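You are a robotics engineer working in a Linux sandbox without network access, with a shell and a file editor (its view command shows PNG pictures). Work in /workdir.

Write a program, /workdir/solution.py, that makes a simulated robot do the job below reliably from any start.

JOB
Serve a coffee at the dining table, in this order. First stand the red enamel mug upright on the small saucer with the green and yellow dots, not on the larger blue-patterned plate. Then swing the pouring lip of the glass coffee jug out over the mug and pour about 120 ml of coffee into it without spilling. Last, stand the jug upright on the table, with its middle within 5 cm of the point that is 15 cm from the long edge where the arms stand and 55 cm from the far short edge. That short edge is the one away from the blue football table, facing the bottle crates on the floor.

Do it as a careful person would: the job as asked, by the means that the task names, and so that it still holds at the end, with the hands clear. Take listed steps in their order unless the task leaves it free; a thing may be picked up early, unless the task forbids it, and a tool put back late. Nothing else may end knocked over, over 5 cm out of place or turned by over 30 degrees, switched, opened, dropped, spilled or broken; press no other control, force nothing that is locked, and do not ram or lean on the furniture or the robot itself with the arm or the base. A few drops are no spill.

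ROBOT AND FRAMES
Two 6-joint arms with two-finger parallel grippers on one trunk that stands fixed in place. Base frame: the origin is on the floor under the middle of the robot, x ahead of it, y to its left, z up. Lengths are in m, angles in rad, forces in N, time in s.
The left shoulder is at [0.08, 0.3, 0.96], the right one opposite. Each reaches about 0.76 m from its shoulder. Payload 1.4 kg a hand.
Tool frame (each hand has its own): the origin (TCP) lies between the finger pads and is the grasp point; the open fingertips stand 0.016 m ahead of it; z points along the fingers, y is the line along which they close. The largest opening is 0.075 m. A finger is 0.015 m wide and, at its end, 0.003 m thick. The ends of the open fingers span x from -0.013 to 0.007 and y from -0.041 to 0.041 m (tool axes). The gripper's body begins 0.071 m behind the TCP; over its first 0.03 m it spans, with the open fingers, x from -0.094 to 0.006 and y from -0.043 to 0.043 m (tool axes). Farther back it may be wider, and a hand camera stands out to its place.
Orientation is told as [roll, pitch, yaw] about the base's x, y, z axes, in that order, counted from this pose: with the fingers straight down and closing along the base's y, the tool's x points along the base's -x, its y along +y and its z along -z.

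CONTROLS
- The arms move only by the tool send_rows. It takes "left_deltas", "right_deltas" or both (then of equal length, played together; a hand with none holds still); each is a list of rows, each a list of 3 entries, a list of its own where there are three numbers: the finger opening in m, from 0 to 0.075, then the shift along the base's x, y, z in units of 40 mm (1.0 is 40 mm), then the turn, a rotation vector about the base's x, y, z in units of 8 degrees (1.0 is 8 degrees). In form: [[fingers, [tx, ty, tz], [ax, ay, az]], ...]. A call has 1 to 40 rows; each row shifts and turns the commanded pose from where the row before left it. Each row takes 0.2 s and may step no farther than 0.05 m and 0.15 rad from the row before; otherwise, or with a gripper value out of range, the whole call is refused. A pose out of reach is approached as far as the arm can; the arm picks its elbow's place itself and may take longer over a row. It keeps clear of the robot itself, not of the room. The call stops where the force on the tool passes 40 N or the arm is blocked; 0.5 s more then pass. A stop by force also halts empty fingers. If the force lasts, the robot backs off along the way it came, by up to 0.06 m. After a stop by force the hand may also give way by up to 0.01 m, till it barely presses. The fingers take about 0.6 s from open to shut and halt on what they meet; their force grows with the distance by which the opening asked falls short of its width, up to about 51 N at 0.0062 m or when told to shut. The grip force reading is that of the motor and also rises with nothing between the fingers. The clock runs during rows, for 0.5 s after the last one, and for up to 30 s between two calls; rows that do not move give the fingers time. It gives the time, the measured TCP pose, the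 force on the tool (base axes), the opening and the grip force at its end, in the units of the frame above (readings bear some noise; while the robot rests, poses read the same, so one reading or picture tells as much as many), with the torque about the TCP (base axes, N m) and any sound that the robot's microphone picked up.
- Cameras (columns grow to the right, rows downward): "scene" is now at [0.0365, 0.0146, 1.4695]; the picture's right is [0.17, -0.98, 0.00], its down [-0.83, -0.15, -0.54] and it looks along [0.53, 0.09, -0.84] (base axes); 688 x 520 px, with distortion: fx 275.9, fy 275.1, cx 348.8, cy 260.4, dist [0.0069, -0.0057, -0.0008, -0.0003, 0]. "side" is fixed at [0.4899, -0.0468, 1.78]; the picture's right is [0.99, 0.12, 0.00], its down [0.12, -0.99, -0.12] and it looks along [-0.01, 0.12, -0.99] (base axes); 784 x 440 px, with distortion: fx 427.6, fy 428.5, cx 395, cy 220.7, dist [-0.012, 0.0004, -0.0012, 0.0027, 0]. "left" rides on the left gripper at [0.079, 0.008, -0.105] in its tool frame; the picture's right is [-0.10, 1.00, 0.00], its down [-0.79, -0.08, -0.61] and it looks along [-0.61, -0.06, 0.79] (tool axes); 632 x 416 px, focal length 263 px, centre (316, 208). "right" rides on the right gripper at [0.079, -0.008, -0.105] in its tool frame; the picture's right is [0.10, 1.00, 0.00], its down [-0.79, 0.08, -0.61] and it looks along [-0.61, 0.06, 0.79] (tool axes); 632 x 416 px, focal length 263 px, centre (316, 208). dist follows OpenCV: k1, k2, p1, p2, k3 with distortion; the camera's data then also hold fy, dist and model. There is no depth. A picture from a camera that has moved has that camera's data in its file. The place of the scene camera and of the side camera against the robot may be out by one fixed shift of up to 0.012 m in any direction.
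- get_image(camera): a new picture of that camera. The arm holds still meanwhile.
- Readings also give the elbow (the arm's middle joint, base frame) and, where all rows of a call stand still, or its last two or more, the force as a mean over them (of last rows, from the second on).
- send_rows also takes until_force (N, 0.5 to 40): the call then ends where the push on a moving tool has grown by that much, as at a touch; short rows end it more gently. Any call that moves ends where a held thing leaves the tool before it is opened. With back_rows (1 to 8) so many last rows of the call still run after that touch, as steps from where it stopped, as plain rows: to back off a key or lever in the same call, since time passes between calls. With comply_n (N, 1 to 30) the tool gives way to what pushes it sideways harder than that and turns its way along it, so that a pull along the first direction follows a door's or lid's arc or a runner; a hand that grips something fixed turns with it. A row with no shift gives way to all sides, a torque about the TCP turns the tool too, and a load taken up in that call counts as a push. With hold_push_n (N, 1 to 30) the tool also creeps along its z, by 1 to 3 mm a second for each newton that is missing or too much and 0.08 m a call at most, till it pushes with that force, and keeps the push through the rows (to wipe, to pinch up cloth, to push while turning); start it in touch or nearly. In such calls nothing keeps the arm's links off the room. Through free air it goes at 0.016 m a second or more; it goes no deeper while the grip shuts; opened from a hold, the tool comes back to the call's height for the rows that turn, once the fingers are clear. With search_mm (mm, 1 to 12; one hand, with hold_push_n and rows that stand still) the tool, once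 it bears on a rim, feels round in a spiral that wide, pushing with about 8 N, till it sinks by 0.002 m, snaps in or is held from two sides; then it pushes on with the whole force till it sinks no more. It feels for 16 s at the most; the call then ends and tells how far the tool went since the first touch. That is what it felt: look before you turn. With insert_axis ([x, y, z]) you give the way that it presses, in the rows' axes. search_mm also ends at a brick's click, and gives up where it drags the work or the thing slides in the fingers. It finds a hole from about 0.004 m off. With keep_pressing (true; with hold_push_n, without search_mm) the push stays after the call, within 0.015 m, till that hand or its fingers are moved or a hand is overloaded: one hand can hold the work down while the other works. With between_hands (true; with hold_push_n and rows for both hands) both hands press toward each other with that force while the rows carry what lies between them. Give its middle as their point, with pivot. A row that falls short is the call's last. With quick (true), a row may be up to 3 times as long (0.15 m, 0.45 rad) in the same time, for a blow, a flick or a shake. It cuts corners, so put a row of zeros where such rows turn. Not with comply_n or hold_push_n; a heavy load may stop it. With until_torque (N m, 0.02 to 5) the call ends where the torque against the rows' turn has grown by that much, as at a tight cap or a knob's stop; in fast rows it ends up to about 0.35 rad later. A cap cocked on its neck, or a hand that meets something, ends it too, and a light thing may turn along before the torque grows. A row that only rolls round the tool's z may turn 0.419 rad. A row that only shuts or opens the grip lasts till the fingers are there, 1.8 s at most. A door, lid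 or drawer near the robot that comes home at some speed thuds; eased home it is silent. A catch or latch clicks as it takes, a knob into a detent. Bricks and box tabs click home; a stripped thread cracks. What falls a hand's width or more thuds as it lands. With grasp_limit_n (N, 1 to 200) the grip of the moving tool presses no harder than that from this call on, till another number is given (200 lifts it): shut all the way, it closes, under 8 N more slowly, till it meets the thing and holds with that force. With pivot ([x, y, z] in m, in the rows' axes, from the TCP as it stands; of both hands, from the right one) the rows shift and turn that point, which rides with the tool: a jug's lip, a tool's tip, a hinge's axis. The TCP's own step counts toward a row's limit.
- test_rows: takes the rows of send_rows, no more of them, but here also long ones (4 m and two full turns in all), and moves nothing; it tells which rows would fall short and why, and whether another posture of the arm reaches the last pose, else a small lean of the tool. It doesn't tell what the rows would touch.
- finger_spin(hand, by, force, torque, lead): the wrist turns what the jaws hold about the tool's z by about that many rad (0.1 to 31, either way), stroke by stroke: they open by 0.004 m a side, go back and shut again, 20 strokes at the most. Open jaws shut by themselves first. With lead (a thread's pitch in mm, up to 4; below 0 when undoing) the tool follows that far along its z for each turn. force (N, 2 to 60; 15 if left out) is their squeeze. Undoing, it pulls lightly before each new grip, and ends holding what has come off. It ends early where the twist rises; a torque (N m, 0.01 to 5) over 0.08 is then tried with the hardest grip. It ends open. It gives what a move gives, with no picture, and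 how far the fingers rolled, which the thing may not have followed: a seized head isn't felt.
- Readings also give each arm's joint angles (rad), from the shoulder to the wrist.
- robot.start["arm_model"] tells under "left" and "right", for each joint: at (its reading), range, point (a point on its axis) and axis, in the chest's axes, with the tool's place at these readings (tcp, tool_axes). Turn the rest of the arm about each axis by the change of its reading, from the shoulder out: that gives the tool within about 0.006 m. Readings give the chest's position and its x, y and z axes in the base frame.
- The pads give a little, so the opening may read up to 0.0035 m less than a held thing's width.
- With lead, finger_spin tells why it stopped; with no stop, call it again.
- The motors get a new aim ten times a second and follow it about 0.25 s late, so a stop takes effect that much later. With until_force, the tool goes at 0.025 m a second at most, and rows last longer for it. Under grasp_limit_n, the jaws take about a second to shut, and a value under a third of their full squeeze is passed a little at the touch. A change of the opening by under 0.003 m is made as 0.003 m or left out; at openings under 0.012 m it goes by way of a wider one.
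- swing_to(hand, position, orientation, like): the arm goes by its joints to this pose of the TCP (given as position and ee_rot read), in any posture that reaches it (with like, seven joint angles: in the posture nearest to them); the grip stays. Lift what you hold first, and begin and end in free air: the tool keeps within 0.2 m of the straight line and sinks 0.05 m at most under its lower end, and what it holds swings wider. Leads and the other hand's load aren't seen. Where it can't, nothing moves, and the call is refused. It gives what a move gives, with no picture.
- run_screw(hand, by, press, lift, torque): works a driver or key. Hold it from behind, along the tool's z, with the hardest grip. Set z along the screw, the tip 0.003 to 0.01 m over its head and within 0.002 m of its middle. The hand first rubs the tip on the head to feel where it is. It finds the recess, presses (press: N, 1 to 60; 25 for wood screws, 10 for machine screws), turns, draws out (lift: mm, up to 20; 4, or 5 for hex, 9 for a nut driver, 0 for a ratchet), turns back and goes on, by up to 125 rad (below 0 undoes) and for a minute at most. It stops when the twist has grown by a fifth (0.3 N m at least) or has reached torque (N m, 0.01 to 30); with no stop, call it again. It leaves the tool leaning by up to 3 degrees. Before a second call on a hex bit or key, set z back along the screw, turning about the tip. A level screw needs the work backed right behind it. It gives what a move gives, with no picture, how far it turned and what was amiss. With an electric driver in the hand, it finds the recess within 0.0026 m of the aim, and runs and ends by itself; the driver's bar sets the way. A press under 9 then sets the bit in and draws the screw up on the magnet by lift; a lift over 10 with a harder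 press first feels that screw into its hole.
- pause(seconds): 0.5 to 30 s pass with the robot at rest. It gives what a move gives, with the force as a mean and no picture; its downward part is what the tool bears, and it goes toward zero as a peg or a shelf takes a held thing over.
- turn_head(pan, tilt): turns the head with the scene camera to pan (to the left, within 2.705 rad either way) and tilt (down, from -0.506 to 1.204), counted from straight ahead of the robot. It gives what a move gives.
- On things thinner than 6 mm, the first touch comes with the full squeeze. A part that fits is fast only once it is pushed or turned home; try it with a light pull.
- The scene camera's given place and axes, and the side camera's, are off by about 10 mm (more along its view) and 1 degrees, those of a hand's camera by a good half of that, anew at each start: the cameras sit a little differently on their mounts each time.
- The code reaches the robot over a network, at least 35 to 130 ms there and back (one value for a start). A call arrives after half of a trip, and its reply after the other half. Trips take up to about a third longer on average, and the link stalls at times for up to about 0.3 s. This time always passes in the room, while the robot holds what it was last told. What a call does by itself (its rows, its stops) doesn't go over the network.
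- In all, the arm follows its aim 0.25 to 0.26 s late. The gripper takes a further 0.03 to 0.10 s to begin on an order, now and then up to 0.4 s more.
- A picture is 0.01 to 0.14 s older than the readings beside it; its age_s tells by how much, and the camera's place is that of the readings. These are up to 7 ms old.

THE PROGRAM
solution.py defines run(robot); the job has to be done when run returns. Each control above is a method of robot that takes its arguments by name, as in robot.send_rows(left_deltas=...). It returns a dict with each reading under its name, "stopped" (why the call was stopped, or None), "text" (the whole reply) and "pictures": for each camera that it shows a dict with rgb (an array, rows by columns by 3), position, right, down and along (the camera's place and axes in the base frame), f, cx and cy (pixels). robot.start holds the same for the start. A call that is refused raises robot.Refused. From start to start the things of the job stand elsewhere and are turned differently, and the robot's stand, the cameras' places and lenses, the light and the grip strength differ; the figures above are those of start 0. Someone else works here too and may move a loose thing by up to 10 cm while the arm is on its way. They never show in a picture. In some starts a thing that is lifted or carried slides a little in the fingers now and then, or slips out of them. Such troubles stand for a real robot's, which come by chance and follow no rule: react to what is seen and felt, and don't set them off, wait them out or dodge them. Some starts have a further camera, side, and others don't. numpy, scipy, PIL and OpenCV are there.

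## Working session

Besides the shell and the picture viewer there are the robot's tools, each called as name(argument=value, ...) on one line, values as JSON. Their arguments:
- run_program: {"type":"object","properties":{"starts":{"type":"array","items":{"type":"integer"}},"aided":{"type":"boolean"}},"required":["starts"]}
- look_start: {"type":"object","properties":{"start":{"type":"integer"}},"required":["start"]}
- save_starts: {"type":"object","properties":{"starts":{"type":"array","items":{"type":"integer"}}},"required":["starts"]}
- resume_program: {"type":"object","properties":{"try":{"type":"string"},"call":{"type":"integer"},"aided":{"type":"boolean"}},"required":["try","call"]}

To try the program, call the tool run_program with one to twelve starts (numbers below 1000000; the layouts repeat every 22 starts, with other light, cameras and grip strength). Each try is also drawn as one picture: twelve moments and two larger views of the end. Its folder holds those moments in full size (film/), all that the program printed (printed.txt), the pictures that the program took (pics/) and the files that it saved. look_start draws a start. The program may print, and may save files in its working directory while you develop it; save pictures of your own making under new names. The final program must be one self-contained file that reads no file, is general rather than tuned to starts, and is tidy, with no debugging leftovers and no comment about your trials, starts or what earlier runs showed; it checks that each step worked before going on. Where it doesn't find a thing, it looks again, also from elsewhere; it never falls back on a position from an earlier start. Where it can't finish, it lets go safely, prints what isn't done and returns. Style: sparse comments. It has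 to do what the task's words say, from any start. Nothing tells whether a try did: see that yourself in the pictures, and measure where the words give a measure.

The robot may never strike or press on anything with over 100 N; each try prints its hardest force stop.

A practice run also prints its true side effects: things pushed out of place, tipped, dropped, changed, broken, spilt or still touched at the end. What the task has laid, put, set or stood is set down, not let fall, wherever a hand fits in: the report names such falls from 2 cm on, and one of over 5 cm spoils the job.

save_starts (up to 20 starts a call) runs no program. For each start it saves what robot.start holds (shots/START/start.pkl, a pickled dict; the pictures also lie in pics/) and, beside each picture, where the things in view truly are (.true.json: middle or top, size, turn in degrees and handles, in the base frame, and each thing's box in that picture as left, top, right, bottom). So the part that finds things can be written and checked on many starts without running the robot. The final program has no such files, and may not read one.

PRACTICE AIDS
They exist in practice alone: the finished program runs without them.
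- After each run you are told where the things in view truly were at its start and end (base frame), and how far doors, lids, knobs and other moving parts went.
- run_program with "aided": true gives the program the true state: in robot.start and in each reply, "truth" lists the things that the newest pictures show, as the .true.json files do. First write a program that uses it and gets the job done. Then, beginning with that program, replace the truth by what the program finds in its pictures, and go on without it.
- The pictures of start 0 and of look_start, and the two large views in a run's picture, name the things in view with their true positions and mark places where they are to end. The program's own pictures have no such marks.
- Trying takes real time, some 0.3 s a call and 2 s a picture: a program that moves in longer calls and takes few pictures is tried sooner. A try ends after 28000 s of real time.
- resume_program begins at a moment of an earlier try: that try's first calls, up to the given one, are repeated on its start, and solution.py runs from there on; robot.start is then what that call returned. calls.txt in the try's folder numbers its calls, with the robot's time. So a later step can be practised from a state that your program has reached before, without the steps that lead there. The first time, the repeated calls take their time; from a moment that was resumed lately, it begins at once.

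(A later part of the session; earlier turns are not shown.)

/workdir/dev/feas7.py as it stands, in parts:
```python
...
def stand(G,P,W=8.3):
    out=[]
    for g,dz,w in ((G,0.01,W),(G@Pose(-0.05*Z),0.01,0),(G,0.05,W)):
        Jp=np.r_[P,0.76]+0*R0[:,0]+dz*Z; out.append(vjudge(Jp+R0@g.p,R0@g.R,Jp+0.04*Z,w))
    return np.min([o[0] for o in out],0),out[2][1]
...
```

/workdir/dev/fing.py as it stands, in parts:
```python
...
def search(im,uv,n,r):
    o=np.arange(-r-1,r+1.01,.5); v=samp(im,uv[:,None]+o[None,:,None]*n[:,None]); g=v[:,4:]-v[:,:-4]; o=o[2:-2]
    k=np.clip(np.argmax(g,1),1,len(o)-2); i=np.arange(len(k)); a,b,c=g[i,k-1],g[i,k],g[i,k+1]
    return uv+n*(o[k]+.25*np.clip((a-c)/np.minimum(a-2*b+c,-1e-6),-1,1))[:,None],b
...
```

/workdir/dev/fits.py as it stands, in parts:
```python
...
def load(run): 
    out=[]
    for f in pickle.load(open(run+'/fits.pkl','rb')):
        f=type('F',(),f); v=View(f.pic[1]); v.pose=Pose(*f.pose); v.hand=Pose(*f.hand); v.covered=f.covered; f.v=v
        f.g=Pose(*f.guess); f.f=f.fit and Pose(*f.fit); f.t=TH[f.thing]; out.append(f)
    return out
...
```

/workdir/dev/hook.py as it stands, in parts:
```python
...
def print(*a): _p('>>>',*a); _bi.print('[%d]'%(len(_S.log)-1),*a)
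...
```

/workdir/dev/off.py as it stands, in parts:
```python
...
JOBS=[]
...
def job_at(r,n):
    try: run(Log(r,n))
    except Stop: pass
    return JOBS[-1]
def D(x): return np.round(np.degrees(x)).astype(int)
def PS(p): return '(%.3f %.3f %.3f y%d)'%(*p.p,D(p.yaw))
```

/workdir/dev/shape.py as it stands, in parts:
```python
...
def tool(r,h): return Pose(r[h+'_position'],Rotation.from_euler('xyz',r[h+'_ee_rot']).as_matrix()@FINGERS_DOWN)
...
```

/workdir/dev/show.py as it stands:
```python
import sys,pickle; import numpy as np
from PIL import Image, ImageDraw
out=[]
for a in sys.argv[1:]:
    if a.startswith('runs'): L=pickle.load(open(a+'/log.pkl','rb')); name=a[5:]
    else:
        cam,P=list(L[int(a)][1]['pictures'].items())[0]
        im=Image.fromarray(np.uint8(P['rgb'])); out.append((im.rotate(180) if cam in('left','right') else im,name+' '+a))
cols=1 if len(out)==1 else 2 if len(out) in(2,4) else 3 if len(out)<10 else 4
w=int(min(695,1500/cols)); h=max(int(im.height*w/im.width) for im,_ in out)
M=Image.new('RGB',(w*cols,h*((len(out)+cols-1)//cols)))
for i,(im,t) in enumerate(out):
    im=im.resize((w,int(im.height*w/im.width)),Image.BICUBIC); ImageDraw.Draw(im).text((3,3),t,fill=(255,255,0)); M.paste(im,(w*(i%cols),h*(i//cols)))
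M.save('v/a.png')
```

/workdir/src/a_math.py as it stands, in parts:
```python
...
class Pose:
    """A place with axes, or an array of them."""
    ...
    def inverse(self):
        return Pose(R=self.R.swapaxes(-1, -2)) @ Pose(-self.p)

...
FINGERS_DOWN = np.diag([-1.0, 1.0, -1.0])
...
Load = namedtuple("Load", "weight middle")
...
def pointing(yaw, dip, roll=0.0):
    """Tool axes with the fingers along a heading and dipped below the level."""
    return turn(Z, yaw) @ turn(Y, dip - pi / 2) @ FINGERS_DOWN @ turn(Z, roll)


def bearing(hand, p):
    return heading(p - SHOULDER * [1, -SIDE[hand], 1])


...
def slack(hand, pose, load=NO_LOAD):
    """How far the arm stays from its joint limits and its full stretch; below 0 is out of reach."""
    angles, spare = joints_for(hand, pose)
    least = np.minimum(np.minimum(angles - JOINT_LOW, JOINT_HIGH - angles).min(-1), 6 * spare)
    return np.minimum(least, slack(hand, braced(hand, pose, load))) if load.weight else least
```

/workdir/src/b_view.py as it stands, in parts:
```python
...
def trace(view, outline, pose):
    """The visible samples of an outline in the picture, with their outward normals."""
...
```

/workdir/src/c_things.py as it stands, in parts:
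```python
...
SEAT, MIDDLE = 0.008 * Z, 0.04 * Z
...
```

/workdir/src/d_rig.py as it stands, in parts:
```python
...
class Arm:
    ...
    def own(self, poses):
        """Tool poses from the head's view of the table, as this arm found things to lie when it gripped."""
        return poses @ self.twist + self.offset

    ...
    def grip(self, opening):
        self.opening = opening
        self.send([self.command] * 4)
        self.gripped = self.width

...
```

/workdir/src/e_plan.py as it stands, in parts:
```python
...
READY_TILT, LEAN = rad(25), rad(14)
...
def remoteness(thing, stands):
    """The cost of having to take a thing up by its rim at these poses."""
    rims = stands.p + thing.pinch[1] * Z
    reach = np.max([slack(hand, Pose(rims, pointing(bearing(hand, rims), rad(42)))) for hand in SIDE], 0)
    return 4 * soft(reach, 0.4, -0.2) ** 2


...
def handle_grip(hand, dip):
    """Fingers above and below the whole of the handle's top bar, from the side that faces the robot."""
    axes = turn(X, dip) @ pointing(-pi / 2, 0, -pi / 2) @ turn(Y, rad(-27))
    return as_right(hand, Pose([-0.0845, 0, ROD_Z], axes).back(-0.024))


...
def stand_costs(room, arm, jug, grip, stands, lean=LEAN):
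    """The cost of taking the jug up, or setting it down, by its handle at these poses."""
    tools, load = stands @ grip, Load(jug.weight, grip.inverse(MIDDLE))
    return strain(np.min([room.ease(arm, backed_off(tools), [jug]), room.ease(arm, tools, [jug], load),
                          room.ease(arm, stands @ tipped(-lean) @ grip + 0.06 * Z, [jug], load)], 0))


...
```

```bash
cd /workdir && sed -n '/\[5[0-9] /,$p' runs/069_start90/trace.txt | cut -c1-210 | head -40; echo; sed -n '/plan/,$p' runs/069_start89/trace.txt | grep -v "  ml" | cut -c1-210 | head -80
```

```text
[50 84s]   see jug q0.58 [-1  0 -2] y-1 t5.2
[54 88s]   see jug q0.58 [-1  1 -1] y1 t5.4
[56 90s]   see jug q0.52 [0 4 1] y-1 t5.9
[56 90s] took jug right w 0.0072 off [ 5 -7  1] [-1.  0. -1.] offset [13 12 16]
[59 101s] carried right w 0.036 err [ 1  1 -9] [-0.  1. -0.] gap 9 F [-3.1, 2.2, -2.1]
[61 104s] survey mug(0.572 -0.097 0.768 y-180 t0) saucer(0.567 -0.086 0.760 y0 t0) jug(0.680 -0.259 0.760 y50 t0) goal [ 0.571 -0.307] depth 49.2
[61 104s] plan right cost 3.4 az 54 dip 7
[63 113s]   see jug q0.52 [ 0  3 30] y-2 t6.6
[66 117s]   see jug q0.60 [ 1 -2 -2] y0 t7.2
[69 120s]   see jug q0.53 [-1  0 -1] y0 t7.4
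[71 122s]   see jug q0.51 [ 1 -1 -1] y0 t6.2
[73 124s]   see jug q0.53 [-1  1  1] y1 t6.8
[73 124s] took jug right w 0.015 off [1 4 0] [-0. -2. -1.] offset [ 0  1 27]
[74 131s] carried right w 0.015 err [ 5  2 24] [ 5. -6.  0.] gap 38 F [4.0, 1.3, -6.2]
[77 140s]   see mug q0.70 [  8 -17   5] y0 t4.4
[77 140s]   ml 0.0
[77 140s]   see saucer q0.39 [ 6 18  7] y0 t4.4 [  2 -35  -2]
[77 140s]   see FAIL jug q0.26
[82 163s] carried right w 0.0351 err [ 7  5 36] [-3. -8.  1.] gap 37 F [4.6, 0.6, 1.3]
[82 163s] >>> the jug is not where it was expected
[93 185s] >>> the saucer is not to be seen on the table
[104 204s] >>> the saucer is not to be seen on the table
[115 223s] >>> the saucer is not to be seen on the table
[126 246s] >>> the saucer is not to be seen on the table
[136 264s] >>> the saucer is not to be seen on the table
[147 287s] >>> the saucer is not to be seen on the table
[158 310s] >>> the saucer is not to be seen on the table
[172 342s] >>> the saucer is not to be seen on the table
[183 366s] >>> the saucer is not to be seen on the table
[183 366s] >>> Not done: the coffee is not poured
[183 366s] >>> Not done: the jug is not in its place
[183 366s] >>> END cpu 142 ml [] 0

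[44 64s] plan right cost 2.3 az 63 dip 0
[44 64s] shift jug right cost 24.5 dip 48 head 5 -> (0.604 -0.040 0.760 y130 t0) True
[46 73s]   see jug q0.61 [ 20 -10  10] y2 t3.7
[50 78s]   see jug q0.53 [ 2 -4 -1] y-1 t4.0
[53 81s]   see jug q0.54 [-5  2  0] y1 t3.7
[57 85s]   see jug q0.61 [ 0  2 -1] y0 t3.7
[59 87s]   see jug q0.55 [-4  0  0] y-4 t3.8
[59 87s] took jug right w 0.0063 off [-1  0 -1] [ 1. -0.  4.] offset [ 13 -10   8]
[62 96s] carried right w 0.0363 err [ 0  3 -6] [-0.  0. -1.] gap 7 F [7.1, 4.0, 0.2]
[64 101s] survey mug(0.534 0.095 0.768 y9 t0) saucer(0.539 0.100 0.760 y9 t0) jug(0.592 -0.040 0.760 y126 t0) goal [ 0.622 -0.201] depth 46.4
[64 101s] plan right cost 2.3 az 63 dip 0
[66 110s]   see jug q0.55 [19 -5  8] y-3 t4.9
[70 115s]   see jug q0.53 [-2 -2  0] y0 t4.8
[74 119s]   see jug q0.51 [ 1  1 -1] y-1 t6.1
[78 122s]   see jug q0.48 [2 2 0] y2 t4.6
[80 124s]   see jug q0.51 [-2  2 -1] y-1 t4.3
[80 124s] took jug right w 0.0152 off [0 6 2] [-2. -0. -1.] offset [18 -1  6]
[81 131s] carried right w 0.0145 err [ 0 -2  9] [ 1. -0.  1.] gap 50 F [-2.7, -3.8, -4.2]
[84 139s]   see mug q0.79 [  6 -23   5] y3 t2.0
[84 139s]   see saucer q0.67 [ 8 11 11] y0 t0.9 [ -2 -34  -6]
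[84 139s]   lip q0.49 [ 16  19 116] tilt 28.9 guess 24.5 true [ 27   3 104] tilt 30
[89 160s] carried right w 0.0356 err [  0   2 -10] [-0.  1. -0.] gap 10 F [3.7, 0.1, -2.6]
[89 160s] >>> the lip is not where the arm should have it
[91 167s] survey mug(0.534 0.095 0.768 y9 t0) saucer(0.539 0.100 0.760 y9 t0) jug(0.596 -0.039 0.760 y134 t0) goal [ 0.622 -0.201] depth 47.1
[91 167s] plan right cost 2.3 az 63 dip 0
[93 175s]   see jug q0.57 [21 -4  7] y-2 t5.3
[95 179s]   see jug q0.54 [-2  0  0] y0 t5.0
[99 183s]   see jug q0.49 [ 2 -1 -2] y-1 t6.9
[102 185s]   see jug q0.48 [-2  0  0] y3 t4.8
[104 187s]   see jug q0.47 [ 0  2 -1] y0 t4.8
[104 187s] took jug right w 0.0155 off [-1  6  1] [-1. -1. -3.] offset [18 -2  5]
[105 195s] carried right w 0.0218 err [ 1 -2  9] [ 1. -0.  0.] gap 50 F [-2.5, -4.1, -5.0]
[111 215s] carried right w 0.0363 err [ 1 -2 -9] [-0.  1.  0.] gap 9 F [2.4, 1.1, -3.2]
[111 215s] >>> the load has slipped in the right hand
[113 221s] survey mug(0.536 0.096 0.768 y9 t0) saucer(0.539 0.101 0.760 y9 t0) jug(0.642 -0.034 0.760 y45 t0) goal [ 0.622 -0.201] depth 48.0
[113 221s] plan right cost 2.8 az 63 dip 0
[113 221s] shift jug right cost 5.4 dip 41 head 46 -> (0.702 -0.274 0.760 y20 t0) True
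[115 230s]   see jug q0.53 [ 25 -11  12] y1 t5.9
[119 235s]   see jug q0.53 [-2  1 -1] y0 t5.6
[123 239s]   see jug q0.52 [-2  0 -1] y-2 t5.5
[127 242s]   see jug q0.52 [-1  2  0] y1 t5.7
[129 244s]   see jug q0.41 [-2  0  1] y-2 t6.4
[129 244s] took jug right w 0.0073 off [ 4 -6 -1] [0. 1. 1.] offset [18 -8 12]
[132 255s] carried right w 0.0356 err [ -1   1 -11] [ 0.  1. -0.] gap 11 F [5.8, 0.5, 0.0]
[134 259s] survey mug(0.536 0.096 0.768 y9 t0) saucer(0.539 0.101 0.760 y9 t0) jug(0.710 -0.262 0.760 y18 t0) goal [ 0.622 -0.201] depth 47.7
[134 259s] plan right cost 2.8 az 63 dip 0
[136 268s]   see jug q0.67 [ -5 -10   7] y-2 t1.7
[139 271s]   see jug q0.58 [ 3 -1 -2] y1 t1.9
[143 276s]   see jug q0.48 [ 1 -3  5] y0 t1.8
[147 279s]   see jug q0.49 [ 1 -1 -1] y2 t1.9
[149 281s]   see jug q0.43 [-3 -1  4] y0 t1.7
[149 281s] took jug right w 0.0152 off [5 4 0] [-0.  1. -1.] offset [ -3 -16  12]
[150 289s] carried right w 0.0274 err [3 0 1] [ 1. -0.  0.] gap 55 F [3.8, 3.0, -9.3]
[152 295s] !! [('right', 'row 5 (row 5: joint 4 at its end (1 is at the shoulder); short by 0.004 m and 0.017 rad)')]
[152 295s] >>> the right arm fell short with its load
[157 313s] carried right w 0.0363 err [ 0  2 -6] [-1. -1. -1.] gap 6 F [2.8, -0.2, -2.4]
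[157 313s] >>> the load has slipped in the right hand
[159 318s] survey mug(0.536 0.096 0.768 y9 t0) saucer(0.538 0.100 0.760 y9 t0) jug(0.796 -0.190 0.760 y42 t0) goal [ 0.622 -0.201] depth 47.4
[159 318s] plan left cost 5.1 az -54 dip 7
[159 318s] shift jug left cost 205.7 dip 56 head 62 -> (0.676 -0.110 0.760 y-60 t0) True
[159 318s] >>> no hand can move the jug by its rim
[160 318s] survey mug(0.536 0.096 0.768 y9 t0) saucer(0.539 0.101 0.760 y9 t0) jug(0.796 -0.190 0.760 y42 t0) goal [ 0.622 -0.201] depth 47.0
[160 318s] plan left cost 5.1 az -54 dip 7
[160 318s] shift jug left cost 205.0 dip 56 head 62 -> (0.676 -0.110 0.760 y-60 t0) True
[160 318s] >>> no hand can move the jug by its rim
[161 318s] survey mug(0.536 0.096 0.768 y9 t0) saucer(0.539 0.101 0.760 y9 t0) jug(0.796 -0.190 0.760 y42 t0) goal [ 0.622 -0.201] depth 47.4
[161 318s] plan left cost 5.1 az -54 dip 7
[161 318s] shift jug left cost 205.1 dip 56 head 62 -> (0.676 -0.110 0.760 y-60 t0) True
[161 318s] >>> no hand can move the jug by its rim
[162 318s] survey mug(0.536 0.096 0.768 y9 t0) saucer(0.539 0.101 0.760 y9 t0) jug(0.796 -0.190 0.760 y42 t0) goal [ 0.622 -0.201] depth 47.2
[162 318s] plan left cost 5.1 az -54 dip 7
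[162 318s] shift jug left cost 205.0 dip 56 head 62 -> (0.676 -0.110 0.760 y-60 t0) True
[162 318s] >>> no hand can move the jug by its rim
[163 318s] survey mug(0.536 0.096 0.768 y9 t0) saucer(0.539 0.100 0.760 y9 t0) jug(0.796 -0.190 0.760 y42 t0) goal [ 0.622 -0.201] depth 47.7
[163 318s] plan left cost 5.1 az -54 dip 7
[163 318s] shift jug left cost 205.5 dip 56 head 62 -> (0.676 -0.110 0.760 y-60 t0) True
[163 318s] >>> no hand can move the jug by its rim
[164 318s] survey mug(0.536 0.096 0.768 y9 t0) saucer(0.539 0.101 0.760 y9 t0) jug(0.796 -0.190 0.760 y42 t0) goal [ 0.622 -0.201] depth 47.2
[164 318s] plan left cost 5.1 az -54 dip 7
[164 318s] shift jug left cost 205.1 dip 56 head 62 -> (0.676 -0.110 0.760 y-60 t0) True
```

View /workdir/runs/069_start90/film.png

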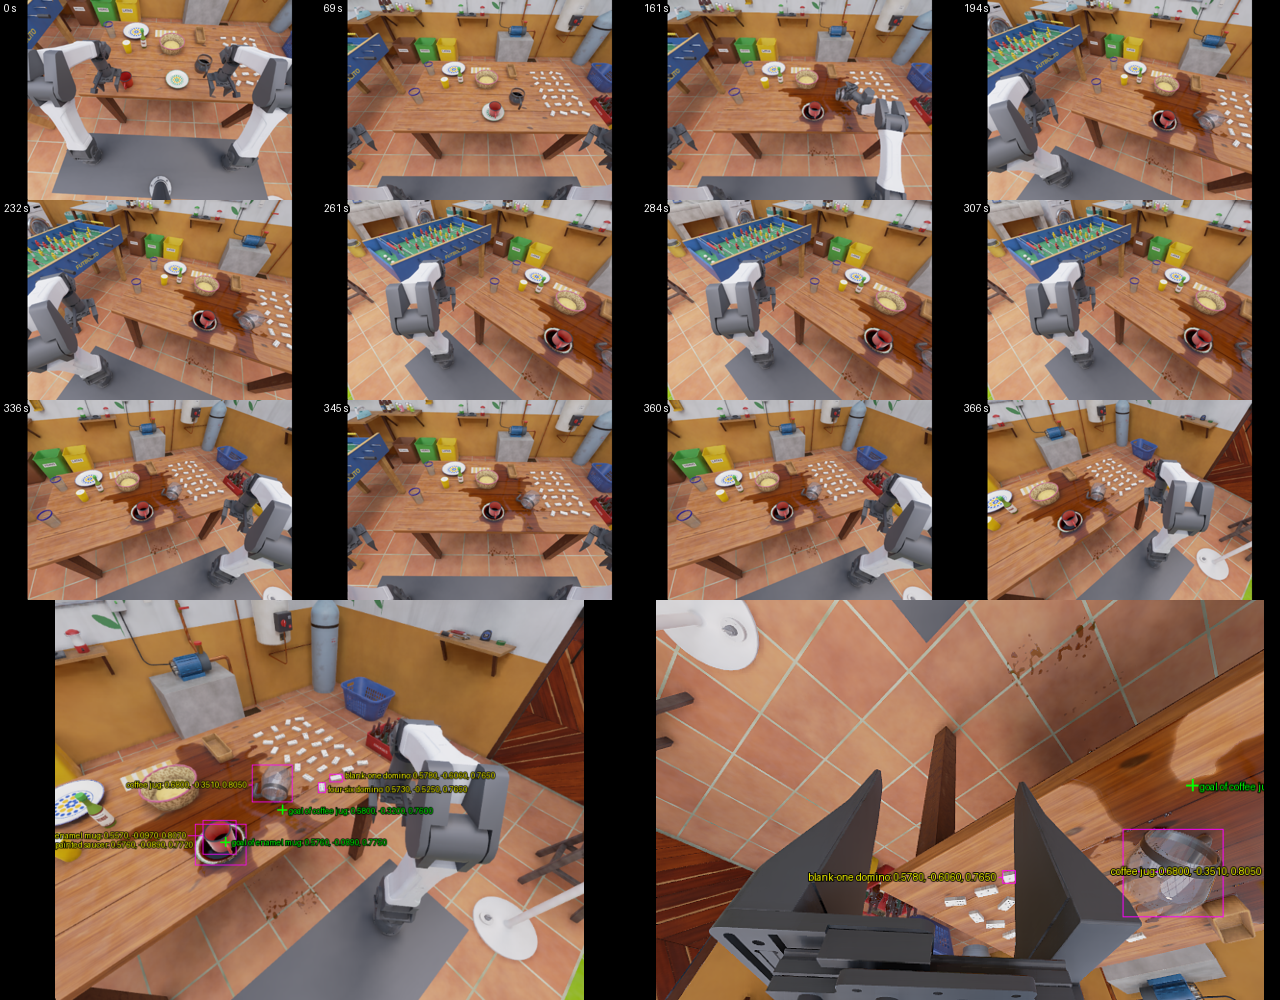

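```bash
cd /workdir && python dev/show.py runs/069_start90 73 77; python - <<'EOF'
import pickle
L=pickle.load(open('runs/069_start90/log.pkl','rb'))
for i in range(71,84):
    k,d=L[i]
    t=[x for x in d.get('truth',[]) or [] if x['name']=='coffee jug']
    print(i,k,list(d['args'])[0],len(list(d['args'].values())[0]),'%.1f'%d.get('time',0),d.get('right_position'),d.get('right_width'),d.get('right_gripper_force'),d.get('right_contact_force'),d.get('right_ft_torque'),[(x['centre'],x['yaw'],x['tilt']) for x in t], [ (key,d[key]) for key in d if 'sound' in key or 'slid' in key])
print(L[74][1]['text'][:600])
EOF
ls runs/069_start90/film
```

```text
71 pic camera 5 0.0 None None None None None [([0.673, -0.282, 0.812], -42.0, 0)] []
72 send_rows right_deltas 4 123.7 [0.6372, -0.3308, 0.8701] 0.015 60.0 [-2.5, -0.8, 1.1] [0.22, -0.08, 0.06] [([0.673, -0.282, 0.813], -41.0, 1)] []
73 pic camera 5 0.0 None None None None None [([0.673, -0.282, 0.813], -41.0, 1)] []
74 send_rows right_deltas 29 130.7 [0.5089, -0.2092, 1.0383] 0.015 59.3 [4.0, 1.3, -6.2] [-0.15, 0.11, 0.09] [([0.53, -0.187, 0.948], -58.0, 72)] []
75 send_rows left_deltas 27 136.8 [0.5086, -0.2091, 1.0383] 0.015 60.3 [3.5, 1.2, -5.8] [-0.12, 0.09, 0.08] [([0.53, -0.187, 0.948], -58.0, 72)] []
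76 send_rows right_deltas 14 140.2 [0.508, -0.2115, 1.0631] 0.0135 60.1 [-1.8, -1.2, -5.6] [0.14, -0.21, 0.04] [([0.495, -0.22, 0.977], -49.0, 108)] []
77 pic camera 4 0.0 None None None None None [([0.495, -0.22, 0.977], -49.0, 108)] []
78 send_rows right_deltas 16 146.4 [0.5058, -0.2092, 1.0596] 0.0135 60.0 [-0.5, 0.9, -1.1] [-0.14, 0.01, 0.03] [([0.524, -0.176, 0.973], -51.0, 70)] []
79 send_rows left_deltas 27 152.4 [0.506, -0.2089, 1.0582] 0.0135 60.3 [-0.7, -0.7, 0.1] [-0.17, 0.05, 0.01] [([0.525, -0.176, 0.972], -51.0, 70)] []
80 send_rows right_deltas 31 159.2 [0.7025, -0.3294, 0.9348] 0.0135 60.0 [-1.5, 0.7, 6.4] [-0.01, 0.27, -0.02] [([0.707, -0.332, 0.845], -3.0, 89)] []
81 send_rows right_deltas 4 160.8 [0.7028, -0.3313, 0.9245] 0.0351 0.1 [-0.6, -0.2, 6.3] [-0.04, 0.16, 0.04] [([0.705, -0.331, 0.844], -3.0, 89)] []
82 send_rows right_deltas 8 163.1 [0.6239, -0.3644, 0.9121] 0.0351 0.1 [4.6, 0.6, 1.3] [0.15, -0.21, 0.02] [([0.645, -0.358, 0.837], -9.0, 80)] []
83 send_rows right_deltas 25 168.8 [0.2122, -0.4707, 0.9702] 0.075 0.1 [2.1, -1.8, 1.5] [0.07, -0.03, 0.08] [([0.68, -0.351, 0.805], -112.0, 101)] []
time: 130.7
left_position: [0.211, 0.4705, 0.9689]
left_ee_rot: [0.007, -0.103, 0.851]
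left_contact_force: [1.1, 0.6, 0.2]
left_ft_torque: [0.03, 0.0, -0.02]
left_width: 0.0747
left_gripper_force: 0.1
left_joint angles: [-0.841, -0.096, 0.0, 1.948, 1.187, 1.578, 0.01]
left_elbow: [0.057, 0.2959, 1.223]
right_position: [0.5089, -0.2092, 1.0383]
right_ee_rot: [-1.743, -0.51, 1.463]
right_contact_force: [4.0, 1.3, -6.2]
right_ft_torque: [-0.15, 0.11, 0.09]
right_width: 0.015
right_gripper_force: 59.3
right_joint angles: [0.503, 0.295, 0.0, 2.381, -1.3, 2.258, -1.18]
right_elbow: [0.1451, -0.2531,
00_0s.png
01_69s.png
02_161s.png
03_194s.png
04_232s.png
05_261s.png
06_284s.png
07_307s.png
08_336s.png
09_345s.png
10_360s.png
11_366s.png
```

View /workdir/v/a.png

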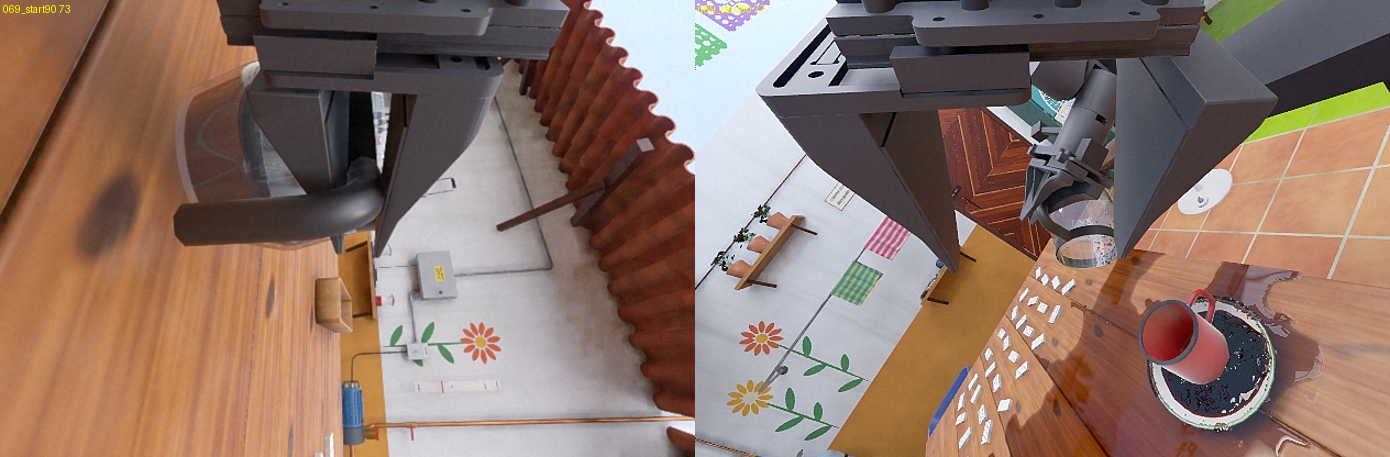

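```bash
cd /workdir && cat > dev/t_slips.py <<'EOF'
import glob,re,sys
rows=[]
for r in sorted(glob.glob('runs/0[5-9]*_start*')):
    if int(r[5:8])<int(sys.argv[1]): continue
    try: tr=open(r+'/trace.txt').read().split('\n')
    except: continue
    ev=[];dip=None
    for i,l in enumerate(tr):
        m=re.search(r'plan (\w+) cost \S+ az (\S+) dip (\S+)',l)
        if m: dip=m.group(3)
        m=re.search(r'took (\w+) (\w+) w (\S+) off \[(.*?)\]',l)
        if m:
            nx=[x for x in tr[i+1:i+4] if 'carried' in x or '!!' in x or '>>>' in x]
            w=re.search(r' w (\S+)',nx[0]) if nx else None
            kind='H' if float(m.group(3))>0.012 else m.group(1)[0]
            if nx and 'left the tool' in nx[0]: ev.append(kind+':DROP')
            elif kind=='H' and w: ev.append('H(d%s %s):%+.1f'%(dip,','.join(m.group(4).split()),1000*(float(w.group(1))-float(m.group(3)))))
            else: ev.append(kind)
    bad=any('DROP' in e or (e[0]=='H' and ':' in e and abs(float(e.split(':')[1]))>0.6) for e in ev)
    rows.append(bad)
    if bad: print(r[5:],' '.join(ev))
print(len(rows),sum(rows))
EOF
python dev/t_slips.py 55
```

```text
055_start32 m j j j H(d0 4,5,0):+10.4 j H(d0 4,9,0):+10.4 H(d0 1,3,-2):+0.0 j
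055_start36 m j H(d0 6,2,1):+6.5
055_start39 m m j H(d7 5,1,0):+11.7 H(d7 4,2,0):-1.0
055_start40 m j H(d7 4,0,0):+8.7 H(d7 1,5,1):+6.7 j H(d7 5,2,1):-0.1 j
060_start32 m j j H(d0 4,3,0):-0.8 j
060_start36 m:DROP m j:DROP j H H j:DROP j j H(d0 5,3,0):-0.2
060_start40 m j H(d7 4,1,1):+8.8 H(d7 5,0,0):+0.0 j
061_start41 m H(d14 3,1,0):+3.5 j
061_start43 m j H H j:DROP j H(d7 2,2,0):-0.6
061_start45 m:DROP
061_start47 m j j:DROP H(d7 -1,3,0):+10.9 H(d7 2,1,0):-0.8
061_start49 m j H(d0 2,3,-1):-0.7 j:DROP j
062_start45 m j H(d0 4,3,0):+10.6 H(d0 1,5,0):+0.0 j
064_start53 m j j H(d7 2,-4,1):+9.1 H(d7 2,-6,2):+0.0
064_start59 m j H(d7 2,3,0):+4.4 H(d7 -1,6,1):-0.8
064_start60 m j:DROP j j H(d7 3,1,0):+0.0
064_start61 m j H(d7 3,2,0):-0.7
065_start65 m j:DROP H(d7 3,2,0):+0.0
065_start72 m j:DROP j H(d7 1,3,-1):-1.1
067_start76 m j H(d0 2,4,-2):+10.2 H(d7 1,4,0):+0.0
067_start80 m:DROP m j H(d0 5,2,-1):+0.0
067_start81 m j H(d7 2,3,1):+0.0 H(d7 2,4,0):-0.7
067_start84 m j H(d7 -2,7,1):-0.7
067_start85 m H(d7 4,1,0):-0.7
069_start108 m j:DROP j j H(d7 6,0,0):-0.3 j
069_start89 m j H(d0 0,6,2):-0.7 H(d0 -1,6,1):+6.3 j H(d0 5,4,0):+12.2
069_start92 m j H(d7 1,-2,2):+7.4 H H(d7 3,-2,-2):+0.0
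069_start93 m j:DROP H(d0 4,2,-1):-0.7 j
88 28
```

```bash
cd /workdir && cat dev/t_put.py; cat > dev/t_put2.py <<'EOF'
exec(open('dev/off.py').read())
run_,n=sys.argv[1],int(sys.argv[2])
_pc=plan_carry
on=[False]
def plan_carry(room,arm,jug,grip,stand,over,lean=LEAN):
    r,c=_pc(room,arm,jug,grip,stand,over,lean)
    f=sys._getframe(2).f_locals
    if 'best' in f and 'costs' in f:
        nominal=handle_grip(arm.hand,0)
        ld=Load(jug.weight,grip.inverse(MIDDLE))
        rims=stand.p+jug.pinch[1]*Z
        print('call',JOBS[-1].rig.robot._i,PS(stand),'stand %.1f'%stand_costs(room,arm,jug,grip,stand,lean),'carry %.1f'%c,'remote %.1f'%remoteness(jug,stand),'reach %.2f'%slack(arm.hand,Pose(rims,pointing(bearing(arm.hand,rims),rad(42)))),'retake %.1f'%stand_costs(room,arm,jug,nominal,stand),'slacks',np.array([slack(arm.hand,arm.own(p@grip),ld) for p in r[::2]]).round(2),'wedge',D(arm.wedged))
    return r,c
j=job_at(run_,n)
EOF
python dev/t_put2.py runs/069_start89 157 2>&1 | cut -c1-200
```

```text
exec(open('dev/off.py').read())
_c=Job.carry
def c(s,arm,thing,held,route,land):
    print('carry',thing.name,arm.hand,PS(route[0]),'->',PS(route[-1]),'offset',arm.offset,'twist',D(turn_vector(arm.twist.R)),'wedged',D(arm.wedged),'w',arm.width,arm.gripped)
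    return _c(s,arm,thing,held,route,land)
Job.carry=c
j=job_at(sys.argv[1],int(sys.argv[2]))
L=pickle.load(open(sys.argv[1]+'/log.pkl','rb'))
for i in range(int(sys.argv[2])-9,int(sys.argv[2])+1):
    k,d=L[i]; T={t['name']:t for t in d.get('truth',[]) or []}
    print(i,k,d.get('right_position'),d.get('right_ee_rot'),d.get('right_width'),T.get('coffee jug',{}).get('centre'),T.get('coffee jug',{}).get('yaw'),T.get('coffee jug',{}).get('tilt'), [ (key,len(v)) for key,v in d['args'].items() if 'delt' in key])
call 84 (0.590 -0.043 0.760 y140) stand 0.4 carry 1.8 remote 0.0 reach 0.53 retake 0.0 slacks [0.09 0.17 0.15 0.14 0.13 0.12] wedge 0
call 84 (0.591 -0.041 0.760 y130) stand 3.3 carry 1.8 remote 0.0 reach 0.52 retake 0.0 slacks [0.05 0.13 0.12 0.13 0.13 0.12] wedge 0
call 84 (0.703 -0.205 0.760 y30) stand 0.0 carry 1.6 remote 0.6 reach 0.17 retake 0.0 slacks [0.14 0.12 0.11 0.12 0.12 0.11] wedge 0
call 84 (0.704 -0.207 0.760 y20) stand 0.0 carry 1.6 remote 0.6 reach 0.17 retake 0.0 slacks [0.18 0.14 0.11 0.12 0.12 0.11] wedge 0
call 84 (0.701 -0.203 0.760 y40) stand 0.3 carry 1.7 remote 0.5 reach 0.18 retake 0.0 slacks [0.09 0.12 0.15 0.16 0.13 0.11] wedge 0
call 84 (0.704 -0.247 0.760 y20) stand 0.0 carry 1.7 remote 0.5 reach 0.20 retake 0.0 slacks [0.15 0.16 0.17 0.16 0.13 0.1 ] wedge 0
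call 84 (0.703 -0.245 0.760 y30) stand 0.2 carry 1.7 remote 0.4 reach 0.20 retake 0.0 slacks [0.1  0.13 0.15 0.14 0.12 0.1 ] wedge 0
call 84 (0.704 -0.287 0.760 y20) stand 0.0 carry 1.8 remote 0.4 reach 0.21 retake 0.0 slacks [0.13 0.16 0.14 0.14 0.13 0.11] wedge 0
the lip is not where the arm should have it
call 106 (0.615 -0.039 0.760 y50) stand 3.3 carry 0.8 remote 0.0 reach 0.39 retake 3.3 slacks [0.01 0.19 0.17 0.16 0.16 0.15] wedge 18
call 106 (0.616 -0.040 0.760 y40) stand 3.5 carry 0.8 remote 0.0 reach 0.38 retake 1.4 slacks [0.05 0.2  0.18 0.17 0.16 0.16] wedge 18
call 106 (0.595 -0.040 0.760 y140) stand 5.2 carry 1.7 remote 0.0 reach 0.50 retake 2.2 slacks [0.18 0.17 0.13 0.13 0.14 0.15] wedge 18
call 106 (0.679 -0.204 0.760 y20) stand 0.1 carry 0.8 remote 0.1 reach 0.31 retake 0.1 slacks [0.11 0.17 0.18 0.2  0.2  0.17] wedge 18
call 106 (0.678 -0.202 0.760 y30) stand 0.3 carry 0.8 remote 0.1 reach 0.32 retake 0.5 slacks [0.08 0.17 0.18 0.2  0.2  0.17] wedge 18
call 106 (0.706 -0.200 0.760 y40) stand 0.1 carry 0.6 remote 0.7 reach 0.15 retake 0.0 slacks [0.15 0.18 0.21 0.21 0.18 0.16] wedge 18
call 106 (0.679 -0.244 0.760 y20) stand 0.4 carry 0.8 remote 0.0 reach 0.34 retake 0.4 slacks [0.09 0.15 0.16 0.18 0.18 0.16] wedge 18
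call 106 (0.708 -0.202 0.760 y30) stand 0.0 carry 0.6 remote 0.8 reach 0.14 retake 0.0 slacks [0.21 0.19 0.17 0.18 0.18 0.16] wedge 18
the load has slipped in the right hand
call 151 (0.789 -0.172 0.760 y80) stand 4.3 carry 63.6 remote 4.0 reach -0.36 retake 0.0 slacks [0.21 0.24 0.15 0.1  0.06 0.  ] wedge 35
call 151 (0.789 -0.132 0.760 y80) stand 4.3 carry 63.9 remote 4.0 reach -0.41 retake 0.0 slacks [0.19 0.33 0.24 0.18 0.11 0.02] wedge 35
call 151 (0.791 -0.173 0.760 y70) stand 4.8 carry 63.4 remote 4.0 reach -0.38 retake 0.0 slacks [ 0.23  0.21  0.08  0.   -0.03 -0.04] wedge 35
call 151 (0.791 -0.133 0.760 y70) stand 4.8 carry 63.9 remote 4.0 reach -0.42 retake 0.0 slacks [0.2  0.32 0.24 0.18 0.12 0.02] wedge 35
call 151 (0.821 -0.213 0.760 y70) stand 5.3 carry 63.4 remote 4.0 reach -0.52 retake 1.7 slacks [ 0.09  0.27  0.13  0.02 -0.03 -0.04] wedge 35
call 151 (0.787 -0.132 0.760 y90) stand 4.9 carry 63.9 remote 4.0 reach -0.40 retake 0.4 slacks [0.14 0.35 0.24 0.18 0.11 0.02] wedge 35
call 151 (0.794 -0.214 0.760 y60) stand 5.7 carry 63.6 remote 4.0 reach -0.35 retake 0.5 slacks [ 0.25  0.21  0.13  0.09  0.05 -0.01] wedge 35
call 151 (0.737 -0.137 0.760 y40) stand 7.3 carry 63.6 remote 2.8 reach -0.11 retake 0.7 slacks [ 0.16  0.12  0.08  0.06  0.03 -0.01] wedge 35
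the right arm fell short with its load
call 152 (0.787 -0.132 0.760 y90) stand 2.7 carry 9.5 remote 4.0 reach -0.40 retake 0.4 slacks [0.14 0.36 0.27 0.21 0.14 0.06] wedge 32
call 152 (0.789 -0.172 0.760 y80) stand 3.3 carry 9.3 remote 4.0 reach -0.36 retake 0.1 slacks [0.22 0.26 0.17 0.13 0.1  0.04] wedge 32
call 152 (0.754 -0.132 0.760 y100) stand 3.2 carry 9.3 remote 4.0 reach -0.21 retake 0.0 slacks [0.22 0.24 0.15 0.11 0.08 0.04] wedge 32
call 152 (0.789 -0.132 0.760 y80) stand 3.3 carry 9.5 remote 4.0 reach -0.41 retake 0.1 slacks [0.19 0.35 0.26 0.21 0.15 0.06] wedge 32
call 152 (0.737 -0.137 0.760 y40) stand 5.5 carry 9.3 remote 2.8 reach -0.11 retake 1.3 slacks [0.18 0.15 0.12 0.1  0.07 0.03] wedge 32
call 152 (0.739 -0.219 0.760 y30) stand 7.4 carry 9.3 remote 2.0 reach -0.03 retake 0.1 slacks [0.15 0.11 0.07 0.06 0.04 0.02] wedge 32
call 152 (0.787 -0.092 0.760 y90) stand 2.6 carry 9.8 remote 4.0 reach -0.46 retake 1.0 slacks [0.12 0.32 0.37 0.29 0.2  0.08] wedge 32
call 152 (0.767 -0.257 0.760 y40) stand 5.9 carry 9.3 remote 3.7 reach -0.18 retake 1.3 slacks [0.2  0.16 0.1  0.08 0.06 0.02] wedge 32
the load has slipped in the right hand
```

```bash
cd /workdir && cat > dev/t_wedge.py <<'EOF'
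exec(open('dev/off.py').read())
import re
def P(d,h): return Pose(d[h+'_position'],Rotation.from_euler('xyz',d[h+'_ee_rot']).as_matrix()@FINGERS_DOWN)
for r in sys.argv[1:]:
    tr=open(r+'/trace.txt').read(); L=pickle.load(open(r+'/log.pkl','rb'))
    for m in re.finditer(r'\[(\d+) \d+s\] carried (\w+) w (0.0[12]\d*)',tr):
        if float(m.group(3))<0.018: continue
        n,h=int(m.group(1)),m.group(2); print(r,h)
        for i in range(n-2,n+11):
            k,d=L[i]
            if k!='send_rows' or h+'_deltas' not in d['args']: continue
            t=[x for x in d.get('truth',[]) or [] if x['name']=='coffee jug']
            if not t: continue
            t=t[0]; tool=P(d,h); nom=tool@handle_grip(h,0.06).inverse
            print('  ',i,len(d['args'][h+'_deltas']),'w',d[h+'_width'],'nominal yaw %d tilt %d'%(D(nom.yaw),D(np.arcsin(-nom.R[2,0]))),'true yaw %d tilt %d'%(t['yaw']+90,t['tilt']),'centre in nominal frame',np.round(1000*nom.inverse(np.array(t['centre']))).astype(int),t['centre'])
            if d[h+'_width']>0.07: break
EOF
python dev/t_wedge.py runs/069_start89 runs/069_start92 runs/067_start76 runs/064_start53 runs/064_start59 runs/062_start45 runs/061_start47
```

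```text
runs/069_start89 right
   103 4 w 0.0155 nominal yaw 132 tilt 3 true yaw 137 tilt 1 centre in nominal frame [-36   7  45] [0.631, -0.07, 0.814]
   105 31 w 0.0218 nominal yaw 62 tilt -12 true yaw 61 tilt 8 centre in nominal frame [-32 -17  25] [0.539, 0.022, 0.966]
   107 6 w 0.0218 nominal yaw 62 tilt -12 true yaw 61 tilt 8 centre in nominal frame [-32 -18  26] [0.539, 0.023, 0.969]
   109 26 w 0.0215 nominal yaw 48 tilt -7 true yaw 48 tilt 11 centre in nominal frame [-27 -17  31] [0.637, -0.063, 0.826]
   110 4 w 0.0363 nominal yaw 47 tilt -4 true yaw 44 tilt 0 centre in nominal frame [-26 -18  30] [0.636, -0.068, 0.812]
   111 8 w 0.0363 nominal yaw 49 tilt -1 true yaw 44 tilt 0 centre in nominal frame [  -2 -103   44] [0.636, -0.068, 0.812]
   112 30 w 0.0749 nominal yaw -48 tilt 20 true yaw 44 tilt 0 centre in nominal frame [ -36 -141 -501] [0.636, -0.068, 0.812]
runs/069_start89 right
   148 4 w 0.0152 nominal yaw 16 tilt 0 true yaw 20 tilt 2 centre in nominal frame [-15 -10  44] [0.699, -0.291, 0.816]
   150 34 w 0.0274 nominal yaw 61 tilt -15 true yaw 54 tilt 20 centre in nominal frame [-44 -18  18] [0.518, 0.006, 0.95]
   152 6 w 0.0264 nominal yaw 62 tilt -22 true yaw 56 tilt 12 centre in nominal frame [-42 -19  19] [0.521, 0.01, 0.969]
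   153 8 w 0.0264 nominal yaw 61 tilt -20 true yaw 55 tilt 14 centre in nominal frame [-42 -19  18] [0.52, 0.011, 0.953]
   155 38 w 0.0264 nominal yaw 79 tilt -21 true yaw 72 tilt 10 centre in nominal frame [-51 -13  23] [0.801, -0.212, 0.825]
   156 4 w 0.0363 nominal yaw 77 tilt -20 true yaw 71 tilt 0 centre in nominal frame [-48 -15  28] [0.801, -0.216, 0.812]
   157 8 w 0.0363 nominal yaw 78 tilt -19 true yaw 43 tilt 0 centre in nominal frame [-34 -92  35] [0.788, -0.225, 0.812]
   158 24 w 0.0749 nominal yaw -47 tilt 21 true yaw 43 tilt 0 centre in nominal frame [ 178  -49 -496] [0.788, -0.225, 0.812]
runs/069_start92 left
   75 4 w 0.0146 nominal yaw -101 tilt -6 true yaw 260 tilt 0 centre in nominal frame [-30   8  40] [0.606, -0.144, 0.813]
   77 34 w 0.022 nominal yaw -50 tilt -21 true yaw -45 tilt 18 centre in nominal frame [-37  24  31] [0.501, 0.239, 0.962]
   79 6 w 0.022 nominal yaw -50 tilt -22 true yaw -44 tilt 18 centre in nominal frame [-37  24  32] [0.501, 0.24, 0.971]
   81 40 w 0.022 nominal yaw -102 tilt -18 true yaw 263 tilt 20 centre in nominal frame [-42  28  30] [0.632, -0.151, 0.83]
   82 4 w 0.0361 nominal yaw -101 tilt -17 true yaw -81 tilt 0 centre in nominal frame [-51  41  24] [0.646, -0.143, 0.812]
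   83 8 w 0.0359 nominal yaw -102 tilt -17 true yaw -73 tilt 0 centre in nominal frame [-26 130  44] [0.648, -0.14, 0.812]
   84 28 w 0.075 nominal yaw 49 tilt 20 true yaw -73 tilt 0 centre in nominal frame [-183  143 -656] [0.648, -0.14, 0.812]
runs/067_start76 right
   75 4 w 0.0154 nominal yaw 116 tilt -1 true yaw 117 tilt 1 centre in nominal frame [-24  12  63] [0.696, -0.151, 0.813]
   77 31 w 0.0256 nominal yaw 59 tilt -18 true yaw 55 tilt 17 centre in nominal frame [-45  -4  45] [0.529, -0.001, 0.968]
   79 6 w 0.0253 nominal yaw 59 tilt -21 true yaw 55 tilt 15 centre in nominal frame [-45  -4  46] [0.53, 0.001, 0.975]
   81 29 w 0.0253 nominal yaw 39 tilt -21 true yaw 34 tilt 14 centre in nominal frame [-44  -5  49] [0.699, -0.157, 0.827]
   82 4 w 0.0365 nominal yaw 39 tilt -19 true yaw 27 tilt 0 centre in nominal frame [-48 -10  50] [0.697, -0.164, 0.812]
   83 8 w 0.0365 nominal yaw 39 tilt -17 true yaw 23 tilt 0 centre in nominal frame [-20 -92  60] [0.695, -0.164, 0.812]
   84 35 w 0.0749 nominal yaw -48 tilt 20 true yaw 23 tilt 0 centre in nominal frame [  66 -107 -479] [0.695, -0.164, 0.812]
runs/064_start53 left
   104 4 w 0.015 nominal yaw -53 tilt -4 true yaw -56 tilt 0 centre in nominal frame [-30  12  48] [0.566, -0.123, 0.813]
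   106 33 w 0.0241 nominal yaw -50 tilt -20 true yaw -46 tilt 8 centre in nominal frame [-41  11  36] [0.519, 0.16, 0.963]
   108 6 w 0.0241 nominal yaw -50 tilt -21 true yaw -46 tilt 6 centre in nominal frame [-40  12  36] [0.519, 0.161, 0.975]
   110 35 w 0.0228 nominal yaw -48 tilt -20 true yaw -46 tilt 6 centre in nominal frame [-38  21  37] [0.574, -0.125, 0.819]
   111 4 w 0.036 nominal yaw -47 tilt -20 true yaw -44 tilt 0 centre in nominal frame [-42  24  33] [0.573, -0.12, 0.812]
   112 8 w 0.036 nominal yaw -49 tilt -18 true yaw -44 tilt 0 centre in nominal frame [-12 103  47] [0.573, -0.12, 0.812]
   113 37 w 0.0748 nominal yaw 48 tilt 20 true yaw -44 tilt 0 centre in nominal frame [-211  194 -584] [0.573, -0.12, 0.812]
runs/064_start59 right
   70 4 w 0.0153 nominal yaw 23 tilt -3 true yaw 24 tilt 0 centre in nominal frame [-25  -9  52] [0.638, -0.242, 0.813]
   72 27 w 0.0197 nominal yaw 59 tilt -19 true yaw 56 tilt 10 centre in nominal frame [-33 -18  41] [0.532, -0.048, 0.971]
   74 6 w 0.0197 nominal yaw 59 tilt -20 true yaw 56 tilt 10 centre in nominal frame [-32 -18  41] [0.531, -0.048, 0.983]
   76 29 w 0.0197 nominal yaw 19 tilt -7 true yaw 18 tilt 11 centre in nominal frame [-28 -17  45] [0.642, -0.246, 0.824]
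   77 4 w 0.0357 nominal yaw 19 tilt -4 true yaw 13 tilt 0 centre in nominal frame [-31 -22  41] [0.638, -0.252, 0.812]
   78 8 w 0.0357 nominal yaw 19 tilt -2 true yaw 13 tilt 0 centre in nominal frame [  -6 -101   52] [0.638, -0.252, 0.812]
   79 26 w 0.0748 nominal yaw -48 tilt 20 true yaw 13 tilt 0 centre in nominal frame [  94 -103 -378] [0.638, -0.252, 0.812]
runs/062_start45 right
   73 4 w 0.0154 nominal yaw 122 tilt 3 true yaw 124 tilt 1 centre in nominal frame [-37   4  43] [0.618, -0.072, 0.813]
   75 31 w 0.026 nominal yaw 59 tilt -13 true yaw 52 tilt 15 centre in nominal frame [-39 -17  22] [0.54, 0.018, 0.968]
   77 6 w 0.026 nominal yaw 59 tilt -17 true yaw 52 tilt 11 centre in nominal frame [-39 -17  22] [0.541, 0.021, 0.972]
   79 32 w 0.026 nominal yaw 39 tilt -18 true yaw 32 tilt 10 centre in nominal frame [-36 -15  24] [0.746, -0.183, 0.825]
   80 4 w 0.0359 nominal yaw 38 tilt -16 true yaw 31 tilt 0 centre in nominal frame [-32 -15  26] [0.745, -0.185, 0.812]
   81 8 w 0.0359 nominal yaw 39 tilt -14 true yaw 28 tilt 0 centre in nominal frame [ -7 -97  33] [0.743, -0.185, 0.812]
   82 28 w 0.075 nominal yaw -48 tilt 20 true yaw 28 tilt 0 centre in nominal frame [ 110  -83 -501] [0.743, -0.185, 0.812]
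runs/061_start47 right
   94 4 w 0.0151 nominal yaw 53 tilt -2 true yaw 53 tilt 1 centre in nominal frame [-30  -1  56] [0.633, -0.207, 0.813]
   96 27 w 0.026 nominal yaw 62 tilt -18 true yaw 53 tilt 12 centre in nominal frame [-45  -6  38] [0.515, -0.116, 0.963]
   98 6 w 0.026 nominal yaw 62 tilt -24 true yaw 54 tilt 6 centre in nominal frame [-46  -6  39] [0.514, -0.114, 0.973]
   100 28 w 0.0242 nominal yaw 121 tilt -21 true yaw 116 tilt 7 centre in nominal frame [-34 -11  41] [0.652, -0.195, 0.82]
   101 4 w 0.0361 nominal yaw 119 tilt -23 true yaw 114 tilt 0 centre in nominal frame [-38 -12  37] [0.656, -0.198, 0.812]
   102 8 w 0.0361 nominal yaw 121 tilt -21 true yaw 106 tilt 0 centre in nominal frame [-16 -93  50] [0.653, -0.203, 0.812]
   103 27 w 0.0749 nominal yaw -48 tilt 21 true yaw 106 tilt 0 centre in nominal frame [  73 -106 -419] [0.653, -0.203, 0.812]
```

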